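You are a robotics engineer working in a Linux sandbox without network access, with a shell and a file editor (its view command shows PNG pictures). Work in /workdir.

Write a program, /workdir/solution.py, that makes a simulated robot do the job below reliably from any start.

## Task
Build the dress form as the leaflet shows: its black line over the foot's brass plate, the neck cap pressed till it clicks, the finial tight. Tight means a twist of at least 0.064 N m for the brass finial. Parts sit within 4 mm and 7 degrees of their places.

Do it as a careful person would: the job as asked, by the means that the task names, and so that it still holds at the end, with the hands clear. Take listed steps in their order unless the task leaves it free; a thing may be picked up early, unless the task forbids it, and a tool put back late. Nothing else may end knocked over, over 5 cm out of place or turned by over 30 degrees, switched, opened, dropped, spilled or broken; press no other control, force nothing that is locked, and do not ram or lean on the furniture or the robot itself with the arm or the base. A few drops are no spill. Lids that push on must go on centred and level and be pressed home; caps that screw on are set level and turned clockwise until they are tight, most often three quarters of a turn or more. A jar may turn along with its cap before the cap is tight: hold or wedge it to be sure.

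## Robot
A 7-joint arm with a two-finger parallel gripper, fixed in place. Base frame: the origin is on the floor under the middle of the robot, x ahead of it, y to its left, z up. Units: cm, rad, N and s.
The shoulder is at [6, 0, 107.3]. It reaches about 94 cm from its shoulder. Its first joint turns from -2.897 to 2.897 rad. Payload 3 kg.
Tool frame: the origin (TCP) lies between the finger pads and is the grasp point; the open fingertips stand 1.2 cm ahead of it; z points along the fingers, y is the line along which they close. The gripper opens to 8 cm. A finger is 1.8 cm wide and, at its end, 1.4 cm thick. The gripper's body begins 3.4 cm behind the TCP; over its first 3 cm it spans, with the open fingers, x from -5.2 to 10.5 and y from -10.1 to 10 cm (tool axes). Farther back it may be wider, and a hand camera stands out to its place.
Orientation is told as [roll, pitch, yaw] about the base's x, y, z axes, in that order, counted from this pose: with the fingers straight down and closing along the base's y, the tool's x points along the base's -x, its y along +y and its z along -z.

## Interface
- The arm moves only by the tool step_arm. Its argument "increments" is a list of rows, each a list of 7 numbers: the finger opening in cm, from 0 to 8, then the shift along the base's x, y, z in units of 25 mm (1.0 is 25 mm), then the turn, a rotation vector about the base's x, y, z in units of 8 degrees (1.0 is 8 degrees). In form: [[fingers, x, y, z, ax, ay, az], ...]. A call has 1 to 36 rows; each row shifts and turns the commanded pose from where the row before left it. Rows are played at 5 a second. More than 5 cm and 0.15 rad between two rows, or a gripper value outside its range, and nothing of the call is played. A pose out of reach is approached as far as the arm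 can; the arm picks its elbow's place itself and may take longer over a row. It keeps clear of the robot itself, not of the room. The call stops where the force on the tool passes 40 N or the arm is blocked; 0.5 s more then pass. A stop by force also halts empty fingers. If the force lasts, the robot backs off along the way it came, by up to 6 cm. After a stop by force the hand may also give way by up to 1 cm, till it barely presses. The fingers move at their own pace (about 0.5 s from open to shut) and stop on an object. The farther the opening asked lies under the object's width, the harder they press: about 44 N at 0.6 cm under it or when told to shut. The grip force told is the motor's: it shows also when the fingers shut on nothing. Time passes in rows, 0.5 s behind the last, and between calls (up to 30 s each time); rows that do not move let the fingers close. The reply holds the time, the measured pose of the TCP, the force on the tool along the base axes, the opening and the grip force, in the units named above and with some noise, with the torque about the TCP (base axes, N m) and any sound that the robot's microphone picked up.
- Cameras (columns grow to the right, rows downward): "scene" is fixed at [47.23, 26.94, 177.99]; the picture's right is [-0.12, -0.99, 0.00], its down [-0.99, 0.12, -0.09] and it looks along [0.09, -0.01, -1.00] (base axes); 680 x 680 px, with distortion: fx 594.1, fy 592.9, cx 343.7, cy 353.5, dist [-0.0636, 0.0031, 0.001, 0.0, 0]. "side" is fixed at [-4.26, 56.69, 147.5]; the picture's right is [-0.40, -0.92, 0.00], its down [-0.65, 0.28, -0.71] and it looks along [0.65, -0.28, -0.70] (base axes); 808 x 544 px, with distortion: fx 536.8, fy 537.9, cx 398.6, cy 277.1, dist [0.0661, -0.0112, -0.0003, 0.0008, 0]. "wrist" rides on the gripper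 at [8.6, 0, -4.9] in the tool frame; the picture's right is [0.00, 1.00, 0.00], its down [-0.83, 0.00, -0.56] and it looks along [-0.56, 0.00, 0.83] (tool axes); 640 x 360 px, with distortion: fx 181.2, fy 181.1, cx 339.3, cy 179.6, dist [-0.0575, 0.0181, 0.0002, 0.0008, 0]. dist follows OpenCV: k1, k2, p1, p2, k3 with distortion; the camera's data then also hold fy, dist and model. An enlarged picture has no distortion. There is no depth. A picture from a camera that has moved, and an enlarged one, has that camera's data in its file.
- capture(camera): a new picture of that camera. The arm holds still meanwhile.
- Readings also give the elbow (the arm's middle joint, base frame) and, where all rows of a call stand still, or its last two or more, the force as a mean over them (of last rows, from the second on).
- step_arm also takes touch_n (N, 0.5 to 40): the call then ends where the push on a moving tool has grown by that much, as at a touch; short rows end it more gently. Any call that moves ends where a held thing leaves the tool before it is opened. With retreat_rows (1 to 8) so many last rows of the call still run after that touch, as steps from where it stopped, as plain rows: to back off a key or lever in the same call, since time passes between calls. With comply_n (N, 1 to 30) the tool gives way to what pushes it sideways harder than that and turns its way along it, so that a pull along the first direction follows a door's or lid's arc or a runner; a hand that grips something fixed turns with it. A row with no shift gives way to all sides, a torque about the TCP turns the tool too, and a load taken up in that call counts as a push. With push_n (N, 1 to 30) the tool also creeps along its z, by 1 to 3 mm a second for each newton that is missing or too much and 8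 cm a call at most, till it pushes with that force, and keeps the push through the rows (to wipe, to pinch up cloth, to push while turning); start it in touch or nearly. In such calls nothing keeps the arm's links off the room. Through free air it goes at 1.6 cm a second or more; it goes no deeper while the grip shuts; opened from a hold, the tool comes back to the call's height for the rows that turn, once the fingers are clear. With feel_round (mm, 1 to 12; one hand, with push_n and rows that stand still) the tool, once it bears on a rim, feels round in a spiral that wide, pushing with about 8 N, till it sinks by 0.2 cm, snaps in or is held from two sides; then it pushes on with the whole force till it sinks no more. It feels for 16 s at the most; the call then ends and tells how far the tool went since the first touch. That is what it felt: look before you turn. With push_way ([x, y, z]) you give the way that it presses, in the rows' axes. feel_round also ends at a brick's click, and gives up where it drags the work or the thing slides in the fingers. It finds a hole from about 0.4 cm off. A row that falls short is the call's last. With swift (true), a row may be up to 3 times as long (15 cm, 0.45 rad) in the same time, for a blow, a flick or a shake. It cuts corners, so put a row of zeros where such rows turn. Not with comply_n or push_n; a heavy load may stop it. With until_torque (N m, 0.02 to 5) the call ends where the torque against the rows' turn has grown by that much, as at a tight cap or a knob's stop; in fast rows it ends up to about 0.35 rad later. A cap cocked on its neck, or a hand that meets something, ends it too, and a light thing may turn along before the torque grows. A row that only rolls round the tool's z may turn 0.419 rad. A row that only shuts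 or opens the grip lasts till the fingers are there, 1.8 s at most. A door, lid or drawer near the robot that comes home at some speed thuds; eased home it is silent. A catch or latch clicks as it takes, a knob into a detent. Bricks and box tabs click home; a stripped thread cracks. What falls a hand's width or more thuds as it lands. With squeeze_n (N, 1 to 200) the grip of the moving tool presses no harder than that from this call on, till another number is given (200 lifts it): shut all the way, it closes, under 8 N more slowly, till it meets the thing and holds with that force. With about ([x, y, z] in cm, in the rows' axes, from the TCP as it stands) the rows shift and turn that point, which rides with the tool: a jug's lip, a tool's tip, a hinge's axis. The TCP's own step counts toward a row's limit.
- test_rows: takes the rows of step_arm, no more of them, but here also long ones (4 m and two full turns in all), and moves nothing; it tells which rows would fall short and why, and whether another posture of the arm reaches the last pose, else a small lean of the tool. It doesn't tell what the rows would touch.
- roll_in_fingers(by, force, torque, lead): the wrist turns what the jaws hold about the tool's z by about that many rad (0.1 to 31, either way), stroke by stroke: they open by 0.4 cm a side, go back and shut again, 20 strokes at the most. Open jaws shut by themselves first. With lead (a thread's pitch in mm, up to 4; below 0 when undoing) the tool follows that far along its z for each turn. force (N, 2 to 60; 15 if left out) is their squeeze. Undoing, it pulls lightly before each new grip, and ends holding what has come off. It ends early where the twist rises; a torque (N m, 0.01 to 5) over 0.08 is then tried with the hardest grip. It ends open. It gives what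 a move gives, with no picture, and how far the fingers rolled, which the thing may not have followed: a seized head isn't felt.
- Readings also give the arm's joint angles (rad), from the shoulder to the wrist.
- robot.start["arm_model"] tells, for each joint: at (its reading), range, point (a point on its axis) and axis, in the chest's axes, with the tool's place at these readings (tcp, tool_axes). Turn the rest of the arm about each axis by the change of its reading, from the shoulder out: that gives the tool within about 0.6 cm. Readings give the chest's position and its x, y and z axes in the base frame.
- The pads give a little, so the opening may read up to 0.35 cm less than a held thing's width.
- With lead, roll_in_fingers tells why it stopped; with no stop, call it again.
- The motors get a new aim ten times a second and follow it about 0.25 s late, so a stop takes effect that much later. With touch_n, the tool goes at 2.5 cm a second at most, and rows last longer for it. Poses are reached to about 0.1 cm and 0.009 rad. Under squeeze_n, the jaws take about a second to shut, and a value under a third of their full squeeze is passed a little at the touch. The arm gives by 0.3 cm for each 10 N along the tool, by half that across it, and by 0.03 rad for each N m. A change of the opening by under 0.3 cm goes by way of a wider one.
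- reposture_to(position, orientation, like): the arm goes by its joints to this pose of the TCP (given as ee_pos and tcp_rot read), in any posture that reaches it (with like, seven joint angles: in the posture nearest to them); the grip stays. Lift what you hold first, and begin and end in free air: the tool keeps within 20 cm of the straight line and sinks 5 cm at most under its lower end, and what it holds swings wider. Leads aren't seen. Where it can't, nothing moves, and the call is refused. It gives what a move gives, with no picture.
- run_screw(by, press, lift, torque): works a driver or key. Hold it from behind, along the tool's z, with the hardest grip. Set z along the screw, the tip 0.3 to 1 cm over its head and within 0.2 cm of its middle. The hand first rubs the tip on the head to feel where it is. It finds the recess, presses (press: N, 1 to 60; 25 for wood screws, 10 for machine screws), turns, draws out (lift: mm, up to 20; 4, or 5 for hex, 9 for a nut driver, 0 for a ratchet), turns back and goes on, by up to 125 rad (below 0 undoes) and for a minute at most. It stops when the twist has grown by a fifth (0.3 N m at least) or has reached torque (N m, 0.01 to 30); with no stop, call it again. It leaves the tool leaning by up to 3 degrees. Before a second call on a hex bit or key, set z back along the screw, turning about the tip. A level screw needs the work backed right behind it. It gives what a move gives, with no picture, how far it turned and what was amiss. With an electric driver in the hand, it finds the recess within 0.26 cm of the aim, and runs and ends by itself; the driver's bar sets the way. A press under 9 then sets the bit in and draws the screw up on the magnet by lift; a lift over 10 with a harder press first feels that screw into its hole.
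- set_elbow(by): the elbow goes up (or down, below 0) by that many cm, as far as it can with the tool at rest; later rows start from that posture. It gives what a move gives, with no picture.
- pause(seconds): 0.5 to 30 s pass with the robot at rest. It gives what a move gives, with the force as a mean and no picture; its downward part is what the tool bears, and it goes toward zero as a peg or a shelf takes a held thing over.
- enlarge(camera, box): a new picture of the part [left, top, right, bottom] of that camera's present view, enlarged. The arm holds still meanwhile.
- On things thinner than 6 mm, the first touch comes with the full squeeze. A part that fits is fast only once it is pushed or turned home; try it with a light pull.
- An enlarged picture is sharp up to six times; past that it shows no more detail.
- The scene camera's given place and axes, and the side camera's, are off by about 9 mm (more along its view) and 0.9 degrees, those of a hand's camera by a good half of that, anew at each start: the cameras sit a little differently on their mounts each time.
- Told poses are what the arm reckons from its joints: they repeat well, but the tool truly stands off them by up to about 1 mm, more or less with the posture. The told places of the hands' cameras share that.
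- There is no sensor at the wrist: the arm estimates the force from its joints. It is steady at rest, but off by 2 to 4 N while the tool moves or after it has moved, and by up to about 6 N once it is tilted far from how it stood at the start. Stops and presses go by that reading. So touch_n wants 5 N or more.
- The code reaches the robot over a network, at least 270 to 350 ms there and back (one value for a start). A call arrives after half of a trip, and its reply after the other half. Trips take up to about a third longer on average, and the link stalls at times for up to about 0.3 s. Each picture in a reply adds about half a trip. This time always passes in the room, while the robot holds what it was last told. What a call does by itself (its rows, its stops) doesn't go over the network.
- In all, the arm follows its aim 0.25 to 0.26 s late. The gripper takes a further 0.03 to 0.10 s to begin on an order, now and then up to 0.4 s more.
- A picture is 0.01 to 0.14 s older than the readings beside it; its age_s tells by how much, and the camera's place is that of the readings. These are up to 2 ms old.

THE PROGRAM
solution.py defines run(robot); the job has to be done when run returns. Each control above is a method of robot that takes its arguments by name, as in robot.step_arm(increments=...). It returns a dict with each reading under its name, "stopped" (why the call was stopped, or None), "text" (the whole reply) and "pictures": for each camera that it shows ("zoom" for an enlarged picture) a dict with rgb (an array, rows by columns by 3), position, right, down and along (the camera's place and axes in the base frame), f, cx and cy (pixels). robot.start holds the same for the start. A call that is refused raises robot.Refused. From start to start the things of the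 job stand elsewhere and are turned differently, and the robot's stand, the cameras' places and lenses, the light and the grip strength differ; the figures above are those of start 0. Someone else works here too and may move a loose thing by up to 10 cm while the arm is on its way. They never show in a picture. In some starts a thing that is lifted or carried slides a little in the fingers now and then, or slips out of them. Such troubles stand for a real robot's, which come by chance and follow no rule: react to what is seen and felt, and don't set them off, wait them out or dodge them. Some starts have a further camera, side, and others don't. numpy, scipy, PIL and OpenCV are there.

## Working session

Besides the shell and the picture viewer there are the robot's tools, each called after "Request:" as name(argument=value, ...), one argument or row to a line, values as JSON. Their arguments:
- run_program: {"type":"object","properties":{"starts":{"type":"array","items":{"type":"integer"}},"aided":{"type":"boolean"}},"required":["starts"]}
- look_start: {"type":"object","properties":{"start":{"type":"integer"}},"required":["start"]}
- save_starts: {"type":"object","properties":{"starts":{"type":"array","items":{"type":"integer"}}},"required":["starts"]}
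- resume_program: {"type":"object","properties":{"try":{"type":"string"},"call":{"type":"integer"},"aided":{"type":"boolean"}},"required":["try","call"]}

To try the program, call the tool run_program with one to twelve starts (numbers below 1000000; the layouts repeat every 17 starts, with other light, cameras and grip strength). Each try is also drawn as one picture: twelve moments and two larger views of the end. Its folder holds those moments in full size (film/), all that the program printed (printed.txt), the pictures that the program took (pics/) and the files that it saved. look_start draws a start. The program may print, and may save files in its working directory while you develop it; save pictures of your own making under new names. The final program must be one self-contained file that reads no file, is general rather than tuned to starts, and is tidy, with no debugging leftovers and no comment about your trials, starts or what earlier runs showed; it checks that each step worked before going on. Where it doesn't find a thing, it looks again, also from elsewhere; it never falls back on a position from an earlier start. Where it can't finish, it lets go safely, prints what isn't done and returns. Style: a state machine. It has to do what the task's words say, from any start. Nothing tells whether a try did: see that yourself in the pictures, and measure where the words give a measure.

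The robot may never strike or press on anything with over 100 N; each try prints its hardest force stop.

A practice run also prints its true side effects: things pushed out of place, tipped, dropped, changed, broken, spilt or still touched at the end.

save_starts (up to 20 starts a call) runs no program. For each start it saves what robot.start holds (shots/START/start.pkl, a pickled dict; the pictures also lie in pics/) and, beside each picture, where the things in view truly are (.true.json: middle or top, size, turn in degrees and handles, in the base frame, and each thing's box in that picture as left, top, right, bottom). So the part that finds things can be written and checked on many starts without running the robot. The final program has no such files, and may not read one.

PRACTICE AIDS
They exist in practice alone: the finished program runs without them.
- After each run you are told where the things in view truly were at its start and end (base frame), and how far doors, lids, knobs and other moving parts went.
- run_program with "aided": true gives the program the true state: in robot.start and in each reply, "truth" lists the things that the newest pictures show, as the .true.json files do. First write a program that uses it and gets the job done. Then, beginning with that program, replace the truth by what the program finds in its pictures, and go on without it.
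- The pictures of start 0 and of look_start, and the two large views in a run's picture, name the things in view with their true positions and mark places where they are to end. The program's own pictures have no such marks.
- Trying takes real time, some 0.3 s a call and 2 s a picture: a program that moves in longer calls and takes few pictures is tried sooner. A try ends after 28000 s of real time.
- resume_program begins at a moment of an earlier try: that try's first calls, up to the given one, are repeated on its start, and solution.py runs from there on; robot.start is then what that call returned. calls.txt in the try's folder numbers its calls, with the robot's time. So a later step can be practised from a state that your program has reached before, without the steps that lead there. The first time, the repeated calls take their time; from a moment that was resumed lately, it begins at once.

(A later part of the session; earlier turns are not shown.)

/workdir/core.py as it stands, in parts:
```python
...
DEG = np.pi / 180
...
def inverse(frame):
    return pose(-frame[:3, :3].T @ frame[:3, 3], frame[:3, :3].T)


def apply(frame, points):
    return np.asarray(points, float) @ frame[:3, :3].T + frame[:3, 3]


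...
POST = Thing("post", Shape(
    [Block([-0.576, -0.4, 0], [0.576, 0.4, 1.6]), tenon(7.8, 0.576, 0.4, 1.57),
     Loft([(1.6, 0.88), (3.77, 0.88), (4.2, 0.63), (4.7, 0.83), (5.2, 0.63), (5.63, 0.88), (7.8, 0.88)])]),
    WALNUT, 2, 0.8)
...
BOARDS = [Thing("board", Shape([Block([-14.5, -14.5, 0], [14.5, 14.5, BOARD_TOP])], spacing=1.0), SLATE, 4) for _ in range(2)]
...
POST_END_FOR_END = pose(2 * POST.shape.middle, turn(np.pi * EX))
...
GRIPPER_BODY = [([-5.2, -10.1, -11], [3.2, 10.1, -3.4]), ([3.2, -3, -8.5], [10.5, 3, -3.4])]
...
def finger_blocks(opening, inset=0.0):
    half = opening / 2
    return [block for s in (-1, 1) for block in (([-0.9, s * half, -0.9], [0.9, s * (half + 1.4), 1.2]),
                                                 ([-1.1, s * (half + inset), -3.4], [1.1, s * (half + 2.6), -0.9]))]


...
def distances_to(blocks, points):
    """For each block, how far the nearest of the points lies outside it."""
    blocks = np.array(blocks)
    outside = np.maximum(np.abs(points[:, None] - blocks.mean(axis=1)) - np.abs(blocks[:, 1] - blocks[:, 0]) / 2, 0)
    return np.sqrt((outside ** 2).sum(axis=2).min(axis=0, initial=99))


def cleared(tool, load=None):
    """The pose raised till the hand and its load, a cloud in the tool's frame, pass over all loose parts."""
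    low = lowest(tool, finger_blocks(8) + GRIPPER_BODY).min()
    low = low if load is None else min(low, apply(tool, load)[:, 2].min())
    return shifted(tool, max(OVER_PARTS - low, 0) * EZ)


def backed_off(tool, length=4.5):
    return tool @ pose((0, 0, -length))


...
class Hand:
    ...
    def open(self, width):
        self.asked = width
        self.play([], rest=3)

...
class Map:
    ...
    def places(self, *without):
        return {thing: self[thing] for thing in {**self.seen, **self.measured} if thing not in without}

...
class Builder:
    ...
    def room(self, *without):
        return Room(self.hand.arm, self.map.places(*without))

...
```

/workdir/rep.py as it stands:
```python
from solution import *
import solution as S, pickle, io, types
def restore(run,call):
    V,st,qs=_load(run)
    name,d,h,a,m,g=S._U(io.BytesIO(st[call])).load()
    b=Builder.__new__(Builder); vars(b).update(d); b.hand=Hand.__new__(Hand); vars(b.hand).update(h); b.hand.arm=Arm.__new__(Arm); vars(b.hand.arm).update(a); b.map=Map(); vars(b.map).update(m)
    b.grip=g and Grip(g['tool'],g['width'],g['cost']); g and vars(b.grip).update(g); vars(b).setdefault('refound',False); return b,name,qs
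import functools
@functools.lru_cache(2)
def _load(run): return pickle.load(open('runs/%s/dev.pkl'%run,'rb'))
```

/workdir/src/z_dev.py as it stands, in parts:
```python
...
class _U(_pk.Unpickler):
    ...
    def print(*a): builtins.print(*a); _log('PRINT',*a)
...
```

```bash
cd /workdir && awk '/post, carry/{f=1} f' runs/025_start186/log.txt | grep -v "^     #\|creep\|rightway" | cut -c1-170 | head -44; echo ....; awk '/neck cap, carry/{f=1} f' runs/025_start176/log.txt | grep "GRASP\|PUT_AS\|PRINT\|located\|SEAT" | cut -c1-170 | head -70
```

```text
PRINT post, carry: the arm was stopped: FORCED DROP
== #139 t=282 real 352 RECOVER post  j3 0.09 dq 0.09 
== #141 t=286 real 355 CHOOSE post  j3 0.09 dq 0.09 
== #141 t=286 real 355 INSPECT pin cushion  j3 0.09 dq 0.09 
   recognise pin cushion 0.85 [0.85] moved [-0.13 -0.    0.08] err [-0.14  0.    0.11] yaw 0.0 tilt 1.8/0 cpu 0.1
   recognise pin cushion 0.84 [0.86 0.83] moved [ 0.13  0.03 -0.11] err [-0.03  0.03  0.  ] yaw 0.0 tilt 0.6/0 cpu 0.2
== #148 t=297 real 367 CHOOSE pin cushion  j3 0.00 dq 0.01 
== #148 t=297 real 367 SEEK post  j3 0.00 dq 0.01 
   located post
== #168 t=319 real 430 INSPECT post  j3 -0.10 dq 0.14 
   recognise post 0.29 [0.29] moved [7.05 0.8  0.43] err [-5.16  3.26  0.67] yaw 55.5 tilt 87.6/90 cpu 3.1
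   recognise post 0.18 [0.19 0.17] moved [ 1.84 -2.52  0.36] err [-7.7   3.42  4.97] yaw -70.7 tilt 12.3/90 cpu 4.9
PRINT post, inspect: it is not where it was thought to be
== #180 t=373 real 479 RECOVER post  j3 0.10 dq 0.11 
== #182 t=382 real 484 CHOOSE post  j3 0.13 dq 0.13 
== #182 t=382 real 484 SEEK post  j3 0.13 dq 0.13 
   located post
== #189 t=385 real 507 INSPECT post  j3 0.08 dq 0.08 
   recognise post 0.23 [0.23] moved [ 2.87 -2.08  1.27] err [  1.17 -10.05   0.98] yaw -47.2 tilt 92.5/90 cpu 3.5
   recognise post 0.15 [0.17 0.14] moved [-2.47 -1.75 -0.78] err [  1.06 -10.74   3.66] yaw 31.6 tilt 15.1/90 cpu 4.8
PRINT post, inspect: it is not where it was thought to be
== #195 t=412 real 541 RECOVER post  j3 -0.07 dq 0.06 
== #197 t=421 real 546 CHOOSE post  j3 -0.06 dq 0.05 
== #197 t=421 real 546 SEEK post  j3 -0.06 dq 0.05 
   located post [59.81 39.2  75.51] tilt 92 err [-0.21  1.17  0.46] yaw -14.0 tilt 91.8/90
== #213 t=435 real 597 INSPECT post  j3 -0.04 dq 0.06 
   recognise post 0.76 [0.76] moved [-8.46 -4.01 -0.75] err [-0.01 -0.03 -0.07] yaw -84.5 tilt 89.4/90 cpu 3.2
   recognise post 0.75 [0.75 0.75] moved [-0.09  0.13  0.18] err [-0.07  0.04  0.03] yaw -84.9 tilt 90.3/90 cpu 5.2
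== #224 t=486 real 641 PLAN post  j3 0.01 dq 0.03 
== #224 t=486 real 642 CHOOSE post staging j3 0.01 dq 0.03 
== #224 t=486 real 642 INSPECT oval plate staging j3 0.01 dq 0.03 
   recognise oval plate 0.85 [0.85] moved [-0.06 -0.27  0.14] err [0.02 0.06 0.03] yaw -0.2 tilt 0.2/0 cpu 0.1
   recognise oval plate 0.84 [0.88 0.81] moved [-0.01 -0.02  0.02] err [0.02 0.05 0.04] yaw -1.0 tilt 0.6/0 cpu 0.2
== #230 t=501 real 655 PLAN oval plate staging j3 -0.08 dq 0.07 
== #230 t=501 real 655 GRASP oval plate staging j3 -0.08 dq 0.07 grip pitch -0 cost 0.0
   fit grasp oval plate [0.81] moved [-0.04  0.01 -0.  ] 0.3 err [-0.02  0.06  0.04] yaw -0.7 tilt 0.4/0
== #243 t=529 real 680 CARRY oval plate staging j3 0.15 dq 0.15 
   in_hand 0.79 shift [ 0.05 -0.04  0.06] turn [0.17 1.76 0.03] err [-0.05  0.   -0.01] yaw 0.3 tilt 1.4/1
== #250 t=544 real 712 PUT_ASIDE oval plate staging j3 -0.07 dq 0.07 lean 0
   in_hand 0.90 shift [-0.03  0.    0.03] turn [-0.23 -1.02 -0.09] err [ 0.   -0.05 -0.05] yaw 0.0 tilt 1.2/2
== #255 t=554 real 728 CHOOSE oval plate staging j3 -0.07 dq 0.07 
== #255 t=554 real 728 INSPECT post  j3 -0.07 dq 0.07 
   recognise post 0.80 [0.8] moved [-8.57 -3.57 -0.07] err [ 0.06 -0.   -0.04] yaw -89.5 tilt 89.7/90 cpu 2.7
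   recognise post 0.79 [0.8  0.79] moved [-0.1   0.    0.16] err [-0.04 -0.    0.07] yaw -89.0 tilt 90.3/90 cpu 5.3
....
PRINT neck cap, carry: the arm was stopped: FORCED DROP
   located neck cap [82.9  10.77 76.24] tilt 145 err [ 0.42 -0.05 -0.5 ] yaw 0.0 tilt 145.2/138
== #473 t=947 real 1146 GRASP neck cap staging j3 0.01 dq 0.00 grip pitch -132 cost 6.1
== #488 t=978 real 1182 PUT_ASIDE neck cap staging j3 0.06 dq 0.02 lean 84
PRINT neck cap, inspect: it is not where it was thought to be
   located neck cap [65.67 13.52 76.15] tilt 139 err [ 0.32  0.25 -0.51] yaw 0.0 tilt 139.2/138
== #526 t=1046 real 1267 GRASP neck cap staging j3 -0.00 dq 0.01 grip pitch -102 cost 5.9
== #537 t=1076 real 1294 PUT_ASIDE neck cap staging j3 -0.13 dq 0.21 lean 54
PRINT neck cap, inspect: it is not where it was thought to be
   located neck cap [67.24  8.84 76.17] tilt 139 err [ 0.39  0.2  -0.49] yaw 0.0 tilt 139.0/138
== #570 t=1137 real 1374 GRASP neck cap staging j3 0.13 dq 0.15 grip pitch -102 cost 5.9
== #586 t=1174 real 1419 PUT_ASIDE neck cap staging j3 0.06 dq 0.01 lean 54
PRINT neck cap, inspect: it is not where it was thought to be
   located neck cap [67.28 11.57 76.14] tilt 139 err [ 0.27  0.3  -0.52] yaw 0.0 tilt 138.9/138
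== #619 t=1234 real 1491 GRASP neck cap staging j3 0.01 dq 0.01 grip pitch 114 cost 6.5
== #637 t=1271 real 1526 PUT_ASIDE neck cap staging j3 0.00 dq 0.00 lean 78
== #649 t=1294 real 1556 GRASP neck cap staging j3 -0.04 dq 0.03 grip pitch 114 cost 6.0
== #668 t=1333 real 1595 PUT_ASIDE neck cap staging j3 -0.09 dq 0.09 lean 78
== #679 t=1354 real 1620 GRASP neck cap staging j3 0.11 dq 0.10 grip pitch -96 cost 5.5
== #689 t=1384 real 1646 PUT_ASIDE neck cap staging j3 -0.03 dq 0.13 lean 54
== #700 t=1404 real 1671 GRASP neck cap staging j3 0.04 dq 0.03 grip pitch 114 cost 5.8
== #712 t=1432 real 1691 PUT_ASIDE neck cap staging j3 -0.13 dq 0.13 lean 78
== #725 t=1457 real 1720 GRASP neck cap staging j3 0.00 dq 0.01 grip pitch 114 cost 6.0
== #744 t=1496 real 1755 PUT_ASIDE neck cap staging j3 -0.04 dq 0.04 lean 78
== #755 t=1517 real 1785 GRASP neck cap staging j3 0.20 dq 0.19 grip pitch -96 cost 5.6
== #765 t=1548 real 1817 PUT_ASIDE neck cap staging j3 0.11 dq 0.02 lean 54
== #775 t=1566 real 1848 GRASP neck cap staging j3 0.20 dq 0.18 grip pitch -102 cost 6.2
== #789 t=1602 real 1883 PUT_ASIDE neck cap staging j3 0.03 dq 0.04 lean 54
PRINT neck cap, inspect: it is not where it was thought to be
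   located neck cap [64.14 14.28 76.19] tilt 141 err [ 0.35  0.29 -0.49] yaw 0.0 tilt 140.6/138
== #830 t=1673 real 1958 GRASP neck cap staging j3 0.03 dq 0.03 grip pitch -114 cost 5.8
PRINT neck cap, carry: the arm was stopped: stopped in row 6: the held thing left the tool; the commanded pose is now the measured one
   located neck cap [62.5  12.95 76.16] tilt 138 err [ 0.35  0.31 -0.48] yaw 0.0 tilt 137.5/138
PRINT Not done: the neck cap, the finial, the black line over the brass plate
```

```bash
cd /workdir && cat > t28.py <<'EOF'
from rep import *
import sys
np.set_printoptions(precision=2,suppress=True,linewidth=200)
V,st,_=pickle.load(open('runs/%s/dev.pkl'%sys.argv[1],'rb'))
c=max(k for k in st if k<=int(sys.argv[2]))
b,name,qs=restore(sys.argv[1],c); p=b.part; print(c,name,p.name); fr=b.map[p]; room=b.room(p)
im=np.full((700,700,3),255,np.uint8); m=apply(fr,p.shape.middle)
def px(P): return [(int(350-(q[1]-m[1])*15),int(350-(q[0]-m[0])*15)) for q in P]
for t,f in sorted(b.map.places().items(),key=lambda x:x[0] not in BOARDS):
    for q in px(apply(f,t.shape.cloud)): cv2.circle(im,q,1,(0,0,255) if t is p else (200,200,200) if t in BOARDS else (0,0,0),-1)
cv2.imwrite('v/t28.png',im)
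for f in ((fr,fr@POST_END_FOR_END) if p is POST else (fr,)):
 for ways in (grips_of,pinches_of):
  rows=[]
  for g in ways(p,f):
    load=apply(inverse(g.tool),p.shape.cloud); t=f@g.tool
    gaps,j,spare=room.gaps([t,backed_off(t),cleared(backed_off(t)),cleared(t,load)],g.opening)
    rows.append((gaps.min(),'p%.0f w%.1f o%.1f'%(g.pitch/DEG,g.width,g.opening),t[:3,3],gaps,spare.min().round(2),distances_to(finger_blocks(g.opening)+GRIPPER_BODY,apply(inverse(t),room.points))))
  print(ways.__name__,len(rows))
  for r in sorted(rows,key=lambda r:-r[0]-.01*r[-1].min())[:3]: print('  ',*r[1:])
EOF
python t28.py 025_start186 300
```

```text
295 INSPECT post
grips_of 60
   p-90 w1.8 o2.7 [53.98 35.47 75.43] [0.05 1.   1.   1.  ] 0.69 [0.02 1.59 1.8  1.93 0.41 4.24]
   p90 w1.8 o2.7 [53.98 35.47 75.43] [0.05 1.   1.   1.  ] 0.99 [1.8  1.93 0.02 1.59 0.41 3.77]
   p-84 w1.8 o2.7 [53.87 35.42 75.51] [0.05 1.   1.   1.  ] 0.74 [0.02 1.54 1.8  2.   0.32 4.57]
pinches_of 0
grips_of 52
   p-72 w0.8 o1.7 [59.78 37.98 75.63] [1. 1. 1. 1.] 0.78 [3.58 3.68 2.41 2.56 2.23 5.36]
   p-66 w0.8 o1.7 [59.85 38.01 75.67] [1. 1. 1. 1.] 0.57 [3.6  3.86 2.42 2.6  2.11 5.62]
   p-66 w0.8 o3.0 [59.85 38.01 75.67] [1. 1. 1. 1.] 0.57 [3.06 3.46 1.82 2.13 2.11 5.62]
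pinches_of 0
```

View /workdir/v/t28.png

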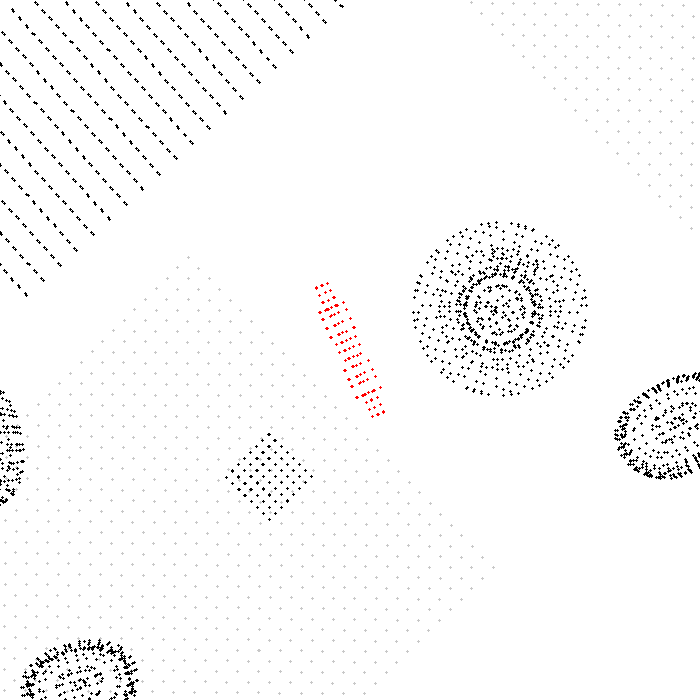

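```bash
cd /workdir && wc -l src/*.py && cat mk.sh && cat src/a_head.py src/b_solids.py src/c_parts.py
```

```text
   101 src/a_head.py
   143 src/b_solids.py
   148 src/c_parts.py
   173 src/d_fit.py
   280 src/e_find.py
   326 src/f_plan.py
   153 src/g_hand.py
   559 src/h_states.py
   120 src/z_dev.py
  2003 total
cd /workdir; cat src/[a-y]_*.py > core.py
if [ "$1" = dev ]; then cat core.py src/z_dev.py > solution.py; fi
if [ "$1" = final ]; then cp core.py solution.py; fi
if [ "$1" = resume ]; then python - "$2" "$3" <<'EOP'
import sys,pickle,base64
st=pickle.load(open('runs/%s/dev.pkl'%sys.argv[1],'rb'))[1]; c=int(sys.argv[2])
open('solution.py','w').write(open('core.py').read()+open('src/z_dev.py').read().replace('#RESUME','_RESUME=(%d,%r)'%(c,base64.b64encode(st[c]).decode())))
EOP
fi
if [ "$1" = drops ]; then cat core.py src/z_dev.py | sed "s/^#DROPS/_DROPS=$2/" > solution.py; fi
"""Builds the dress form.

Every part is found by fitting its shape to the edges in camera pictures: roughly in the scene camera,
then closely in the wrist camera. A state machine fetches the parts in the leaflet's order, seats them,
tightens the finial and turns the form back so that its black line stands over the brass plate.
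Lengths are in cm, angles in rad, poses are 4 x 4 matrices in the base frame.
"""
import collections
import contextlib
import enum
import functools
import itertools

import cv2
import numpy as np
from scipy.spatial import ConvexHull, cKDTree
from scipy.spatial.transform import Rotation

DEG = np.pi / 180
EX, EY, EZ = np.eye(3)
ARM_ROOT = np.array([6.0, 0.0, 107.3])


# ---------------------------------------------------------------- poses

def unit(v):
    return v / np.maximum(np.linalg.norm(v, axis=-1, keepdims=True), 1e-12)


def wrap(angle):
    return (angle + np.pi) % (2 * np.pi) - np.pi


def turn(vector):
    return cv2.Rodrigues(np.asarray(vector, float))[0]


def turn_vector(rot):
    return Rotation.from_matrix(rot).as_rotvec()


def pose(position=(0, 0, 0), rot=np.eye(3)):
    result = np.eye(4)
    result[:3, :3], result[:3, 3] = rot, position
    return result


def upright(position, yaw=0.0):
    return pose(position, turn(yaw * EZ))


def inverse(frame):
    return pose(-frame[:3, :3].T @ frame[:3, 3], frame[:3, :3].T)


def apply(frame, points):
    return np.asarray(points, float) @ frame[:3, :3].T + frame[:3, 3]


def shifted(frame, shift):
    return pose(frame[:3, 3] + shift, frame[:3, :3])


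def twisted(frame, twist, centre):
    """The frame turned by twist[3:] about a point, then shifted by twist[:3]."""
    rot = turn(twist[3:])
    return pose(centre + rot @ (frame[:3, 3] - centre) + twist[:3], rot @ frame[:3, :3])


def yaw_of(frame):
    return np.arctan2(frame[1, 0] - frame[0, 1], frame[0, 0] + frame[1, 1])


def tilt_of(frame):
    return np.arccos(np.clip(frame[2, 2], -1, 1))


def is_down(frame):
    """Whether a thing in this pose has fallen over."""
    return tilt_of(frame) > 40 * DEG


def angle_between(a, b):
    return np.linalg.norm(turn_vector(a[:3, :3] @ b[:3, :3].T))


def heading(angle):
    return np.array([np.cos(angle), np.sin(angle), 0.0])


def azimuth_of(point):
    return np.arctan2(point[1] - ARM_ROOT[1], point[0] - ARM_ROOT[0])


def around_root(azimuth, radius, height):
    return ARM_ROOT * [1, 1, 0] + radius * heading(azimuth) + height * EZ


def flat_distance(a, b):
    return np.hypot(a[0] - b[0], a[1] - b[1])


# ---------------------------------------------------------------- solids

def edge_line(start, end, normal_a, normal_b, spacing=0.12):
    """Samples of a straight edge, as rows of point, tangent and the normals of its two faces."""
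    start, end = np.asarray(start, float), np.asarray(end, float)
    length = np.linalg.norm(end - start)
    count = int(np.clip(length / spacing, 2, 40))
    margin = min(0.1 / length, 0.25)
    points = start + np.linspace(margin, 1 - margin, count)[:, None] * (end - start)
    return np.stack(np.broadcast_arrays(points, unit(end - start), np.asarray(normal_a, float),
                                        np.asarray(normal_b, float)), axis=1)


def edge_loop(corners, normal):
    """Samples of a closed outline drawn on a flat face."""
    return np.concatenate([edge_line(a, b, normal, normal) for a, b in zip(corners, np.roll(corners, 1, axis=0))])


class Block:
    """A box between two corners, with edges eased by a bevel."""
    skin = None

    def __init__(self, low, high, bevel=0.0, rooted=False):
        self.low, self.high = np.minimum(low, high).astype(float), np.maximum(low, high).astype(float)
        middle, half = (self.low + self.high) / 2, (self.high - self.low) / 2
        lines = []
        for k, sign_i, sign_j in itertools.product(range(3), (-1, 1), (-1, 1)):
            along, a, b = np.eye(3)[k], sign_i * np.eye(3)[k - 1], sign_j * np.eye(3)[k - 2]
            at_root = rooted and a[2] + b[2] < 0
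            point = middle + (a + b) * (half - (0 if at_root else bevel))
            faces = (a + b + EZ,) * 2 if at_root else (a, b)
            lines.append(edge_line(point - along * half, point + along * half, *faces))
        self.edges = np.concatenate(lines)

    def contains(self, points, margin):
        return np.all((points > self.low + margin) & (points < self.high - margin), axis=-1)

    def cloud(self, spacing):
        ticks = [np.linspace(a, b, int(np.ceil((b - a) / spacing)) + 1) for a, b in zip(self.low, self.high)]
        grid = np.stack(np.meshgrid(*ticks), axis=-1).reshape(-1, 3)
        return grid[~self.contains(grid, 1e-6)]


class Loft:
    """A body of oval rings (z, half width, half depth, shift along y), listed from bottom to top.

    Round rings are given as (z, radius); a power over 2 makes the ovals squarer. The rings named in sharp
    show as edges; bore is the radius of a hole along the axis.
    """
    ANGLES = np.linspace(0, 2 * np.pi, 72, endpoint=False)

    def __init__(self, rings, sharp=(0, -1), bore=0.0, power=2.0):
        rings = np.array([(r[0], r[1], r[1], 0) if len(r) == 2 else (*r, 0)[:4] for r in rings], float)
        self.rings, self.bore, self.power = rings, bore, power
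        points, normals, firsts, lasts = [], [], [], []
        for lower, upper in zip(rings, rings[1:]):
            count = int(np.linalg.norm(upper - lower) / 0.17) + 2
            band, tangents = self.circles(np.linspace(lower, upper, count))
            points.append(band)
            normals.append(unit(np.cross(tangents, band[-1] - band[0])))
            firsts.append(normals[-1][0])
            lasts.append(normals[-1][-1])
        self.skin = np.concatenate(points), np.concatenate(normals)
        circles, tangents = self.circles(rings)
        below, above = [-EZ] + lasts, firsts + [EZ]
        self.edges = np.concatenate([np.zeros((0, 4, 3))] + [
            np.stack(np.broadcast_arrays(circles[i], unit(tangents[i]), below[i], above[i]), axis=1) for i in sharp])

    def circles(self, rings):
        z, a, b, y = (column[:, None] for column in rings.T)
        cos, sin = np.cos(self.ANGLES), np.sin(self.ANGLES)
        swell = (np.abs(cos) ** self.power + np.abs(sin) ** self.power) ** (-1 / self.power)
        points = np.stack(np.broadcast_arrays(a * swell * cos, y + b * swell * sin, z), axis=-1)
        return points, np.roll(points, -1, axis=1) - np.roll(points, 1, axis=1)

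    def ring_at(self, z):
        return [np.interp(z, self.rings[:, 0], self.rings[:, k]) for k in (1, 2, 3)]

    def contains(self, points, margin):
        x, y, z = np.moveaxis(points, -1, 0)
        a, b, shift = self.ring_at(z)
        inside = np.abs(x / (a - margin)) ** self.power + np.abs((y - shift) / (b - margin)) ** self.power < 1
        if self.bore:
            inside &= np.hypot(x, y) > self.bore + margin
        return inside & (z > self.rings[0, 0] + margin) & (z < self.rings[-1, 0] - margin)

    def cloud(self, spacing):
        points = self.skin[0].reshape(-1, 3)
        ends = [self.circles(self.rings[[0, -1]] * [1, k, k, 1])[0].reshape(-1, 3) for k in (0.1, 0.4, 0.7)]
        points = np.concatenate([self.circles(self.rings[[0, -1]])[0].reshape(-1, 3), points] + ends)
        return points[np.unique(np.round(points / spacing), axis=0, return_index=True)[1]]

    def horizon(self, eye):
        """The points where rays from the eye graze the skin, with the skin's normals there."""
        points, normals = self.skin
        facing = np.einsum("ijk,ijk->ij", normals, eye - points)
        found = []
        for axis in (0, 1):
            i, j = np.nonzero(facing * np.roll(facing, -1, axis) < 0)
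            if axis == 0:
                i, j = i[i < len(facing) - 1], j[i < len(facing) - 1]
            after = (i + 1, j) if axis == 0 else (i, (j + 1) % facing.shape[1])
            share = (facing[i, j] / (facing[i, j] - facing[after]))[:, None]
            found.append([(1 - share) * grid[i, j] + share * grid[after] for grid in (points, normals)])
        return np.concatenate([f[0] for f in found]), unit(np.concatenate([f[1] for f in found]))


class Shape:
    """Solids and drawn lines that move as one."""
    RAY_STEPS = np.cumsum(np.geomspace(0.12, 0.9, 26))

    def __init__(self, solids, marks=(), spacing=0.6):
        self.solids = solids
        self.edges = np.concatenate([s.edges for s in solids] + list(marks))
        self.cloud = np.concatenate([s.cloud(spacing) for s in solids])
        self.low, self.high = self.cloud.min(axis=0), self.cloud.max(axis=0)
        self.middle = np.array([0, 0, (self.low[2] + self.high[2]) / 2])
        self.width = (self.high - self.low)[:2].min()
        self.radius = np.linalg.norm(self.cloud - self.middle, axis=1).max()

    def hides(self, points, eye):
        """Whether this shape lies between the points and the eye, all in its own frame."""
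        rays = unit(eye - points)
        nearest = np.einsum("ij,ij->i", self.middle - points, rays)
        gap = np.linalg.norm(points + nearest[:, None] * rays - self.middle, axis=1)
        near = np.flatnonzero((gap < self.radius) & (nearest > -self.radius))
        begin = np.maximum(nearest[near] - self.radius, 0)
        samples = points[near, None] + (begin[:, None] + self.RAY_STEPS)[..., None] * rays[near, None]
        hidden = np.zeros(len(points), bool)
        for solid in self.solids:
            hidden[near] |= solid.contains(samples, 0.03).any(axis=1)
        return hidden

    def outline(self, eye):
        """Points of the edges that face the eye, and the normals of the planes through them and the eye."""
        point, tangent, face_a, face_b = np.moveaxis(self.edges, 1, 0)
        ray = unit(eye - point)
        shown = np.maximum(np.einsum("ij,ij->i", face_a, ray), np.einsum("ij,ij->i", face_b, ray)) > 0.05
        found = [(point[shown], unit(np.cross(tangent[shown], ray[shown])))]
        found += [s.horizon(eye) for s in self.solids if s.skin is not None]
        return np.concatenate([f[0] for f in found]), np.concatenate([f[1] for f in found])

# ---------------------------------------------------------------- the parts
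# Each part's frame lies in its underside, on the form's axis, with x along the oval and the front at -y.

TABLE = 74.0
BOARD_TOP = 0.8
OVAL = 2.3


def tenon(z, half_x=1.165, half_y=0.777, height=1.93):
    return Block([-half_x, -half_y, z], [half_x, half_y, z + height], rooted=True)


def front_line(loft):
    """The corners of the line down the front of a loft."""
    return np.array([(0, y - b - 0.02, z) for z, _, b, y in loft.rings])


def section_shape(lofts, others):
    marks = []
    for corners, side in itertools.product(map(front_line, lofts), (-0.1, 0.1)):
        for lower, upper in zip(corners, corners[1:]):
            normal = unit(np.cross(EX, upper - lower))
            marks.append(edge_line(lower + side * EX, upper + side * EX, normal, normal))
    return Shape(lofts + others, marks)


def rim(radius, z):
    """A circle that shows from above."""
    edges = Loft([(z - 1, radius), (z, radius)], sharp=(-1,)).edges
    edges[:, 2] = EZ
    return edges


def flat_box(half_x, half_y, z):
    return np.array([[-half_x, -half_y, z], [half_x, -half_y, z], [half_x, half_y, z], [-half_x, half_y, z]])


HIP_BODY = Loft([(0, 4.60, 3.11, 0.09), (1.2, 4.67, 3.20, 0.135), (2.4, 4.66, 3.22, 0.16), (3.6, 4.345, 3.04, 0.11),
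            (4.79, 3.895, 2.75, 0.04)], power=OVAL)
WAIST_BODY = Loft([(0, 3.90, 2.755, 0.035), (0.92, 3.56, 2.53, 0), (1.84, 3.24, 2.30, -0.03), (2.76, 3.15, 2.26, -0.05),
              (3.68, 3.33, 2.38, -0.08), (4.6, 3.54, 2.49, -0.15)], power=OVAL)
BUST_BODY = Loft([(0, 3.55, 2.46, -0.13), (1.05, 3.85, 2.79, -0.32), (2.1, 3.96, 3.05, -0.46), (3.15, 4.20, 3.0, -0.30),
             (4.2, 4.33, 2.81, -0.095)], power=OVAL)
SHOULDER_BODY = Loft([(0, 4.33, 2.825, -0.10), (0.8, 4.6, 2.62, 0), (1.6, 4.8, 2.39, 0.07), (2.1, 4.735, 2.16, 0.08),
                 (2.6, 4.33, 1.94, 0.09), (3.1, 3.29, 1.68, 0.10), (3.6, 1.865, 1.43, 0.09), (4.0, 1.33, 1.35, 0.045)],
                sharp=(0,), power=OVAL)
NECK = Loft([(4.0, 1.3), (4.6, 1.31), (5.79, 1.285)], sharp=(-1,))

PINE = (-0.3, 0.07, 0.02)
WHITE, SLATE, IRON = (0.25, -0.2, -0.42), (-0.42, -0.3, -0.56), (-0.64, -0.22, -0.47)
RED, WALNUT, LINEN, BRASS = (-0.25, 0.77, 0.41), (-0.45, 0.14, 0.02), (0.08, -0.1, -0.155), (-0.5, 0.13, 0.98)


class Thing:
    """A kind of thing on the table.

    colour is told against the table's; turns is how often the shape repeats in a full turn, 0 if it is round;
    seat is its height over the foot's underside in the finished form.
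    """

    def __init__(self, name, shape, colour, turns, seat=0.0):
        self.name, self.shape, self.colour = name, shape, np.float32(colour)
        self.turns, self.seat = turns, seat
        self.line = np.concatenate([front_line(s) for s in shape.solids if s.skin is not None]) if colour is LINEN else None

    def yaws(self, rot):
        """Yaws that cover all the ways in which the thing can look in this orientation."""
        turns = self.turns if rot[2, 2] > 0.99 else 1
        return np.arange(0, 2 * np.pi / turns - 1e-6, min(1.2 / self.shape.radius, 15 * DEG)) if turns else np.zeros(1)

    def resting(self, rot, spot, height):
        """The pose with this orientation whose middle is over the spot and whose lowest point is at that height."""
        low = ((self.shape.cloud - self.shape.middle) @ rot[2]).min()
        return pose(np.array([spot[0], spot[1], height - low]) - rot @ self.shape.middle, rot)

    def lying(self):
        """The orientations, other than upright, in which the thing can rest."""
        if self not in PARTS or self is CUSHION:
            return []
        count = np.arange(600) + 0.5
        ups = np.array([np.sin(b) * heading(a) + np.cos(b) * EZ for a, b in zip(2.39996 * count, np.arccos(1 - count / 300))])
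        if not self.turns:
            ups = np.array([np.sin(b) * EX + np.cos(b) * EZ for b in np.linspace(0, np.pi, 61)])
        heights = -(ups @ (self.shape.cloud - self.shape.cloud.mean(axis=0)).T).min(axis=1)
        lowest = np.where(ups @ ups.T > np.cos(20 * DEG), heights, np.inf).min(axis=1)
        ups = ups[(heights <= lowest) & (ups[:, 2] < 0.85) & ((ups[:, 1] >= 0) | (self.turns != 2))]
        return [turn(unit(np.cross(up, EZ) + 1e-9 * EY) * np.arccos(up[2])) for up in ups]


FOOT = Thing("foot", Shape(
    [Loft([(0, 5.75), (0.46, 5.75), (1.0, 3.37)], sharp=(0,)), Loft([(1.0, 3.37), (2.36, 3.37)], sharp=(-1,)),
     Block([-1.5, -3.55, 1.45], [1.5, -2.9, 2.21])], [edge_loop(flat_box(0.61, 0.457, 2.36), EZ)]), IRON, 1)
CUSHION = Thing("pin cushion", Shape(
    [Loft([(0, 2.35), (0.34, 2.71), (0.95, 2.88), (1.48, 2.71), (1.83, 2.23)], sharp=(), bore=1.38)],
    [rim(1.02, 1.44), rim(1.38, 1.83)]), RED, 0, 2.4)
POST = Thing("post", Shape(
    [Block([-0.576, -0.4, 0], [0.576, 0.4, 1.6]), tenon(7.8, 0.576, 0.4, 1.57),
     Loft([(1.6, 0.88), (3.77, 0.88), (4.2, 0.63), (4.7, 0.83), (5.2, 0.63), (5.63, 0.88), (7.8, 0.88)])]),
    WALNUT, 2, 0.8)
PLATE = Thing("oval plate", Shape(
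    [Loft([(0, 4.42, 2.92), (0.15, 4.57, 3.08), (0.82, 4.57, 3.08), (0.97, 4.42, 2.92)], sharp=(), power=OVAL),
     tenon(0.97)]), WALNUT, 2, 8.6)
HIP = Thing("hip section", section_shape([HIP_BODY], [tenon(4.79)]), LINEN, 1, 9.55)
WAIST = Thing("waist section", section_shape([WAIST_BODY], [tenon(4.6)]), LINEN, 1, 14.33)
BUST = Thing("bust section", section_shape([BUST_BODY], [tenon(4.2)]), LINEN, 1, 18.93)
SHOULDER = Thing("shoulder section", section_shape(
    [SHOULDER_BODY, NECK], [Loft([(5.79, 0.49), (6.39, 0.49), (6.575, 0.38)], sharp=(0,))]), LINEN, 1, 23.12)
CAP = Thing("neck cap", Shape(
    [Loft([(0, 1.385), (0.57, 1.44), (1.06, 1.44), (1.41, 1.2)]), Loft([(1.41, 0.29), (2.12, 0.29), (2.3, 0.19)], sharp=(0,))]),
    WALNUT, 0, 28.9)
FINIAL = Thing("finial", Shape(
    [Loft([(0, 0.77), (0.1, 0.775), (0.5, 0.575), (0.72, 0.85), (1.21, 1.09), (1.98, 1.135), (2.58, 0.79)])]),
    BRASS, 0, 30.3)
PARTS = [CUSHION, POST, PLATE, HIP, WAIST, BUST, SHOULDER, CAP, FINIAL]

BOARDS = [Thing("board", Shape([Block([-14.5, -14.5, 0], [14.5, 14.5, BOARD_TOP])], spacing=1.0), SLATE, 4) for _ in range(2)]
HOLDER = Thing("holder", Shape([Block([-2, -2, -0.1], [2, 2, 1.6])]), PINE, 4)
POST_IN_HOLDER = Thing("post in its holder", Shape(HOLDER.shape.solids + POST.shape.solids), PINE, 2)
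LEAFLET = Thing("leaflet", Shape([Block([-21, -0.1, -15.2], [21, 0.1, 15.2])], spacing=1.5), WHITE, 1)
LEAFLET_LEAN = turn(-29.5 * DEG * EX)
POST_END_FOR_END = pose(2 * POST.shape.middle, turn(np.pi * EX))


class Hold:
    """A place to grip a part.

    widths are those along x and y, or one if it is round; floor is the fingertips' lowest height;
    swing is how many degrees the fingers may slant from the part's axis.
    """

    def __init__(self, widths, floor, swing=84, cost=0.0):
        self.widths, self.floor, self.swing, self.cost = widths, floor, swing, cost


HOLDS = {
    CUSHION: [Hold([5.7], 0.05)],
    POST: [Hold([1.15, 0.8], 7.8), Hold([1.76], 5.5, 108, cost=1.0)],
    PLATE: [Hold([2.33, 1.55], 0.97)],
    HIP: [Hold([2.33, 1.55], 4.79)],
    WAIST: [Hold([2.33, 1.55], 4.6)],
    BUST: [Hold([2.33, 1.55], 4.2)],
    SHOULDER: [Hold([2.6], 3.95)],
    CAP: [Hold([2.85], 0.0, 168)],
    FINIAL: [Hold([2.25], 0.35, 168)],
}
ENTRY = {CUSHION: 0.3, POST: 3.5, PLATE: 1.6, HIP: 1.95, WAIST: 1.95, BUST: 1.95, SHOULDER: 1.95, CAP: 0.8, FINIAL: 0.9}
PROUD = {CAP: 0.2, FINIAL: 0.6}
```

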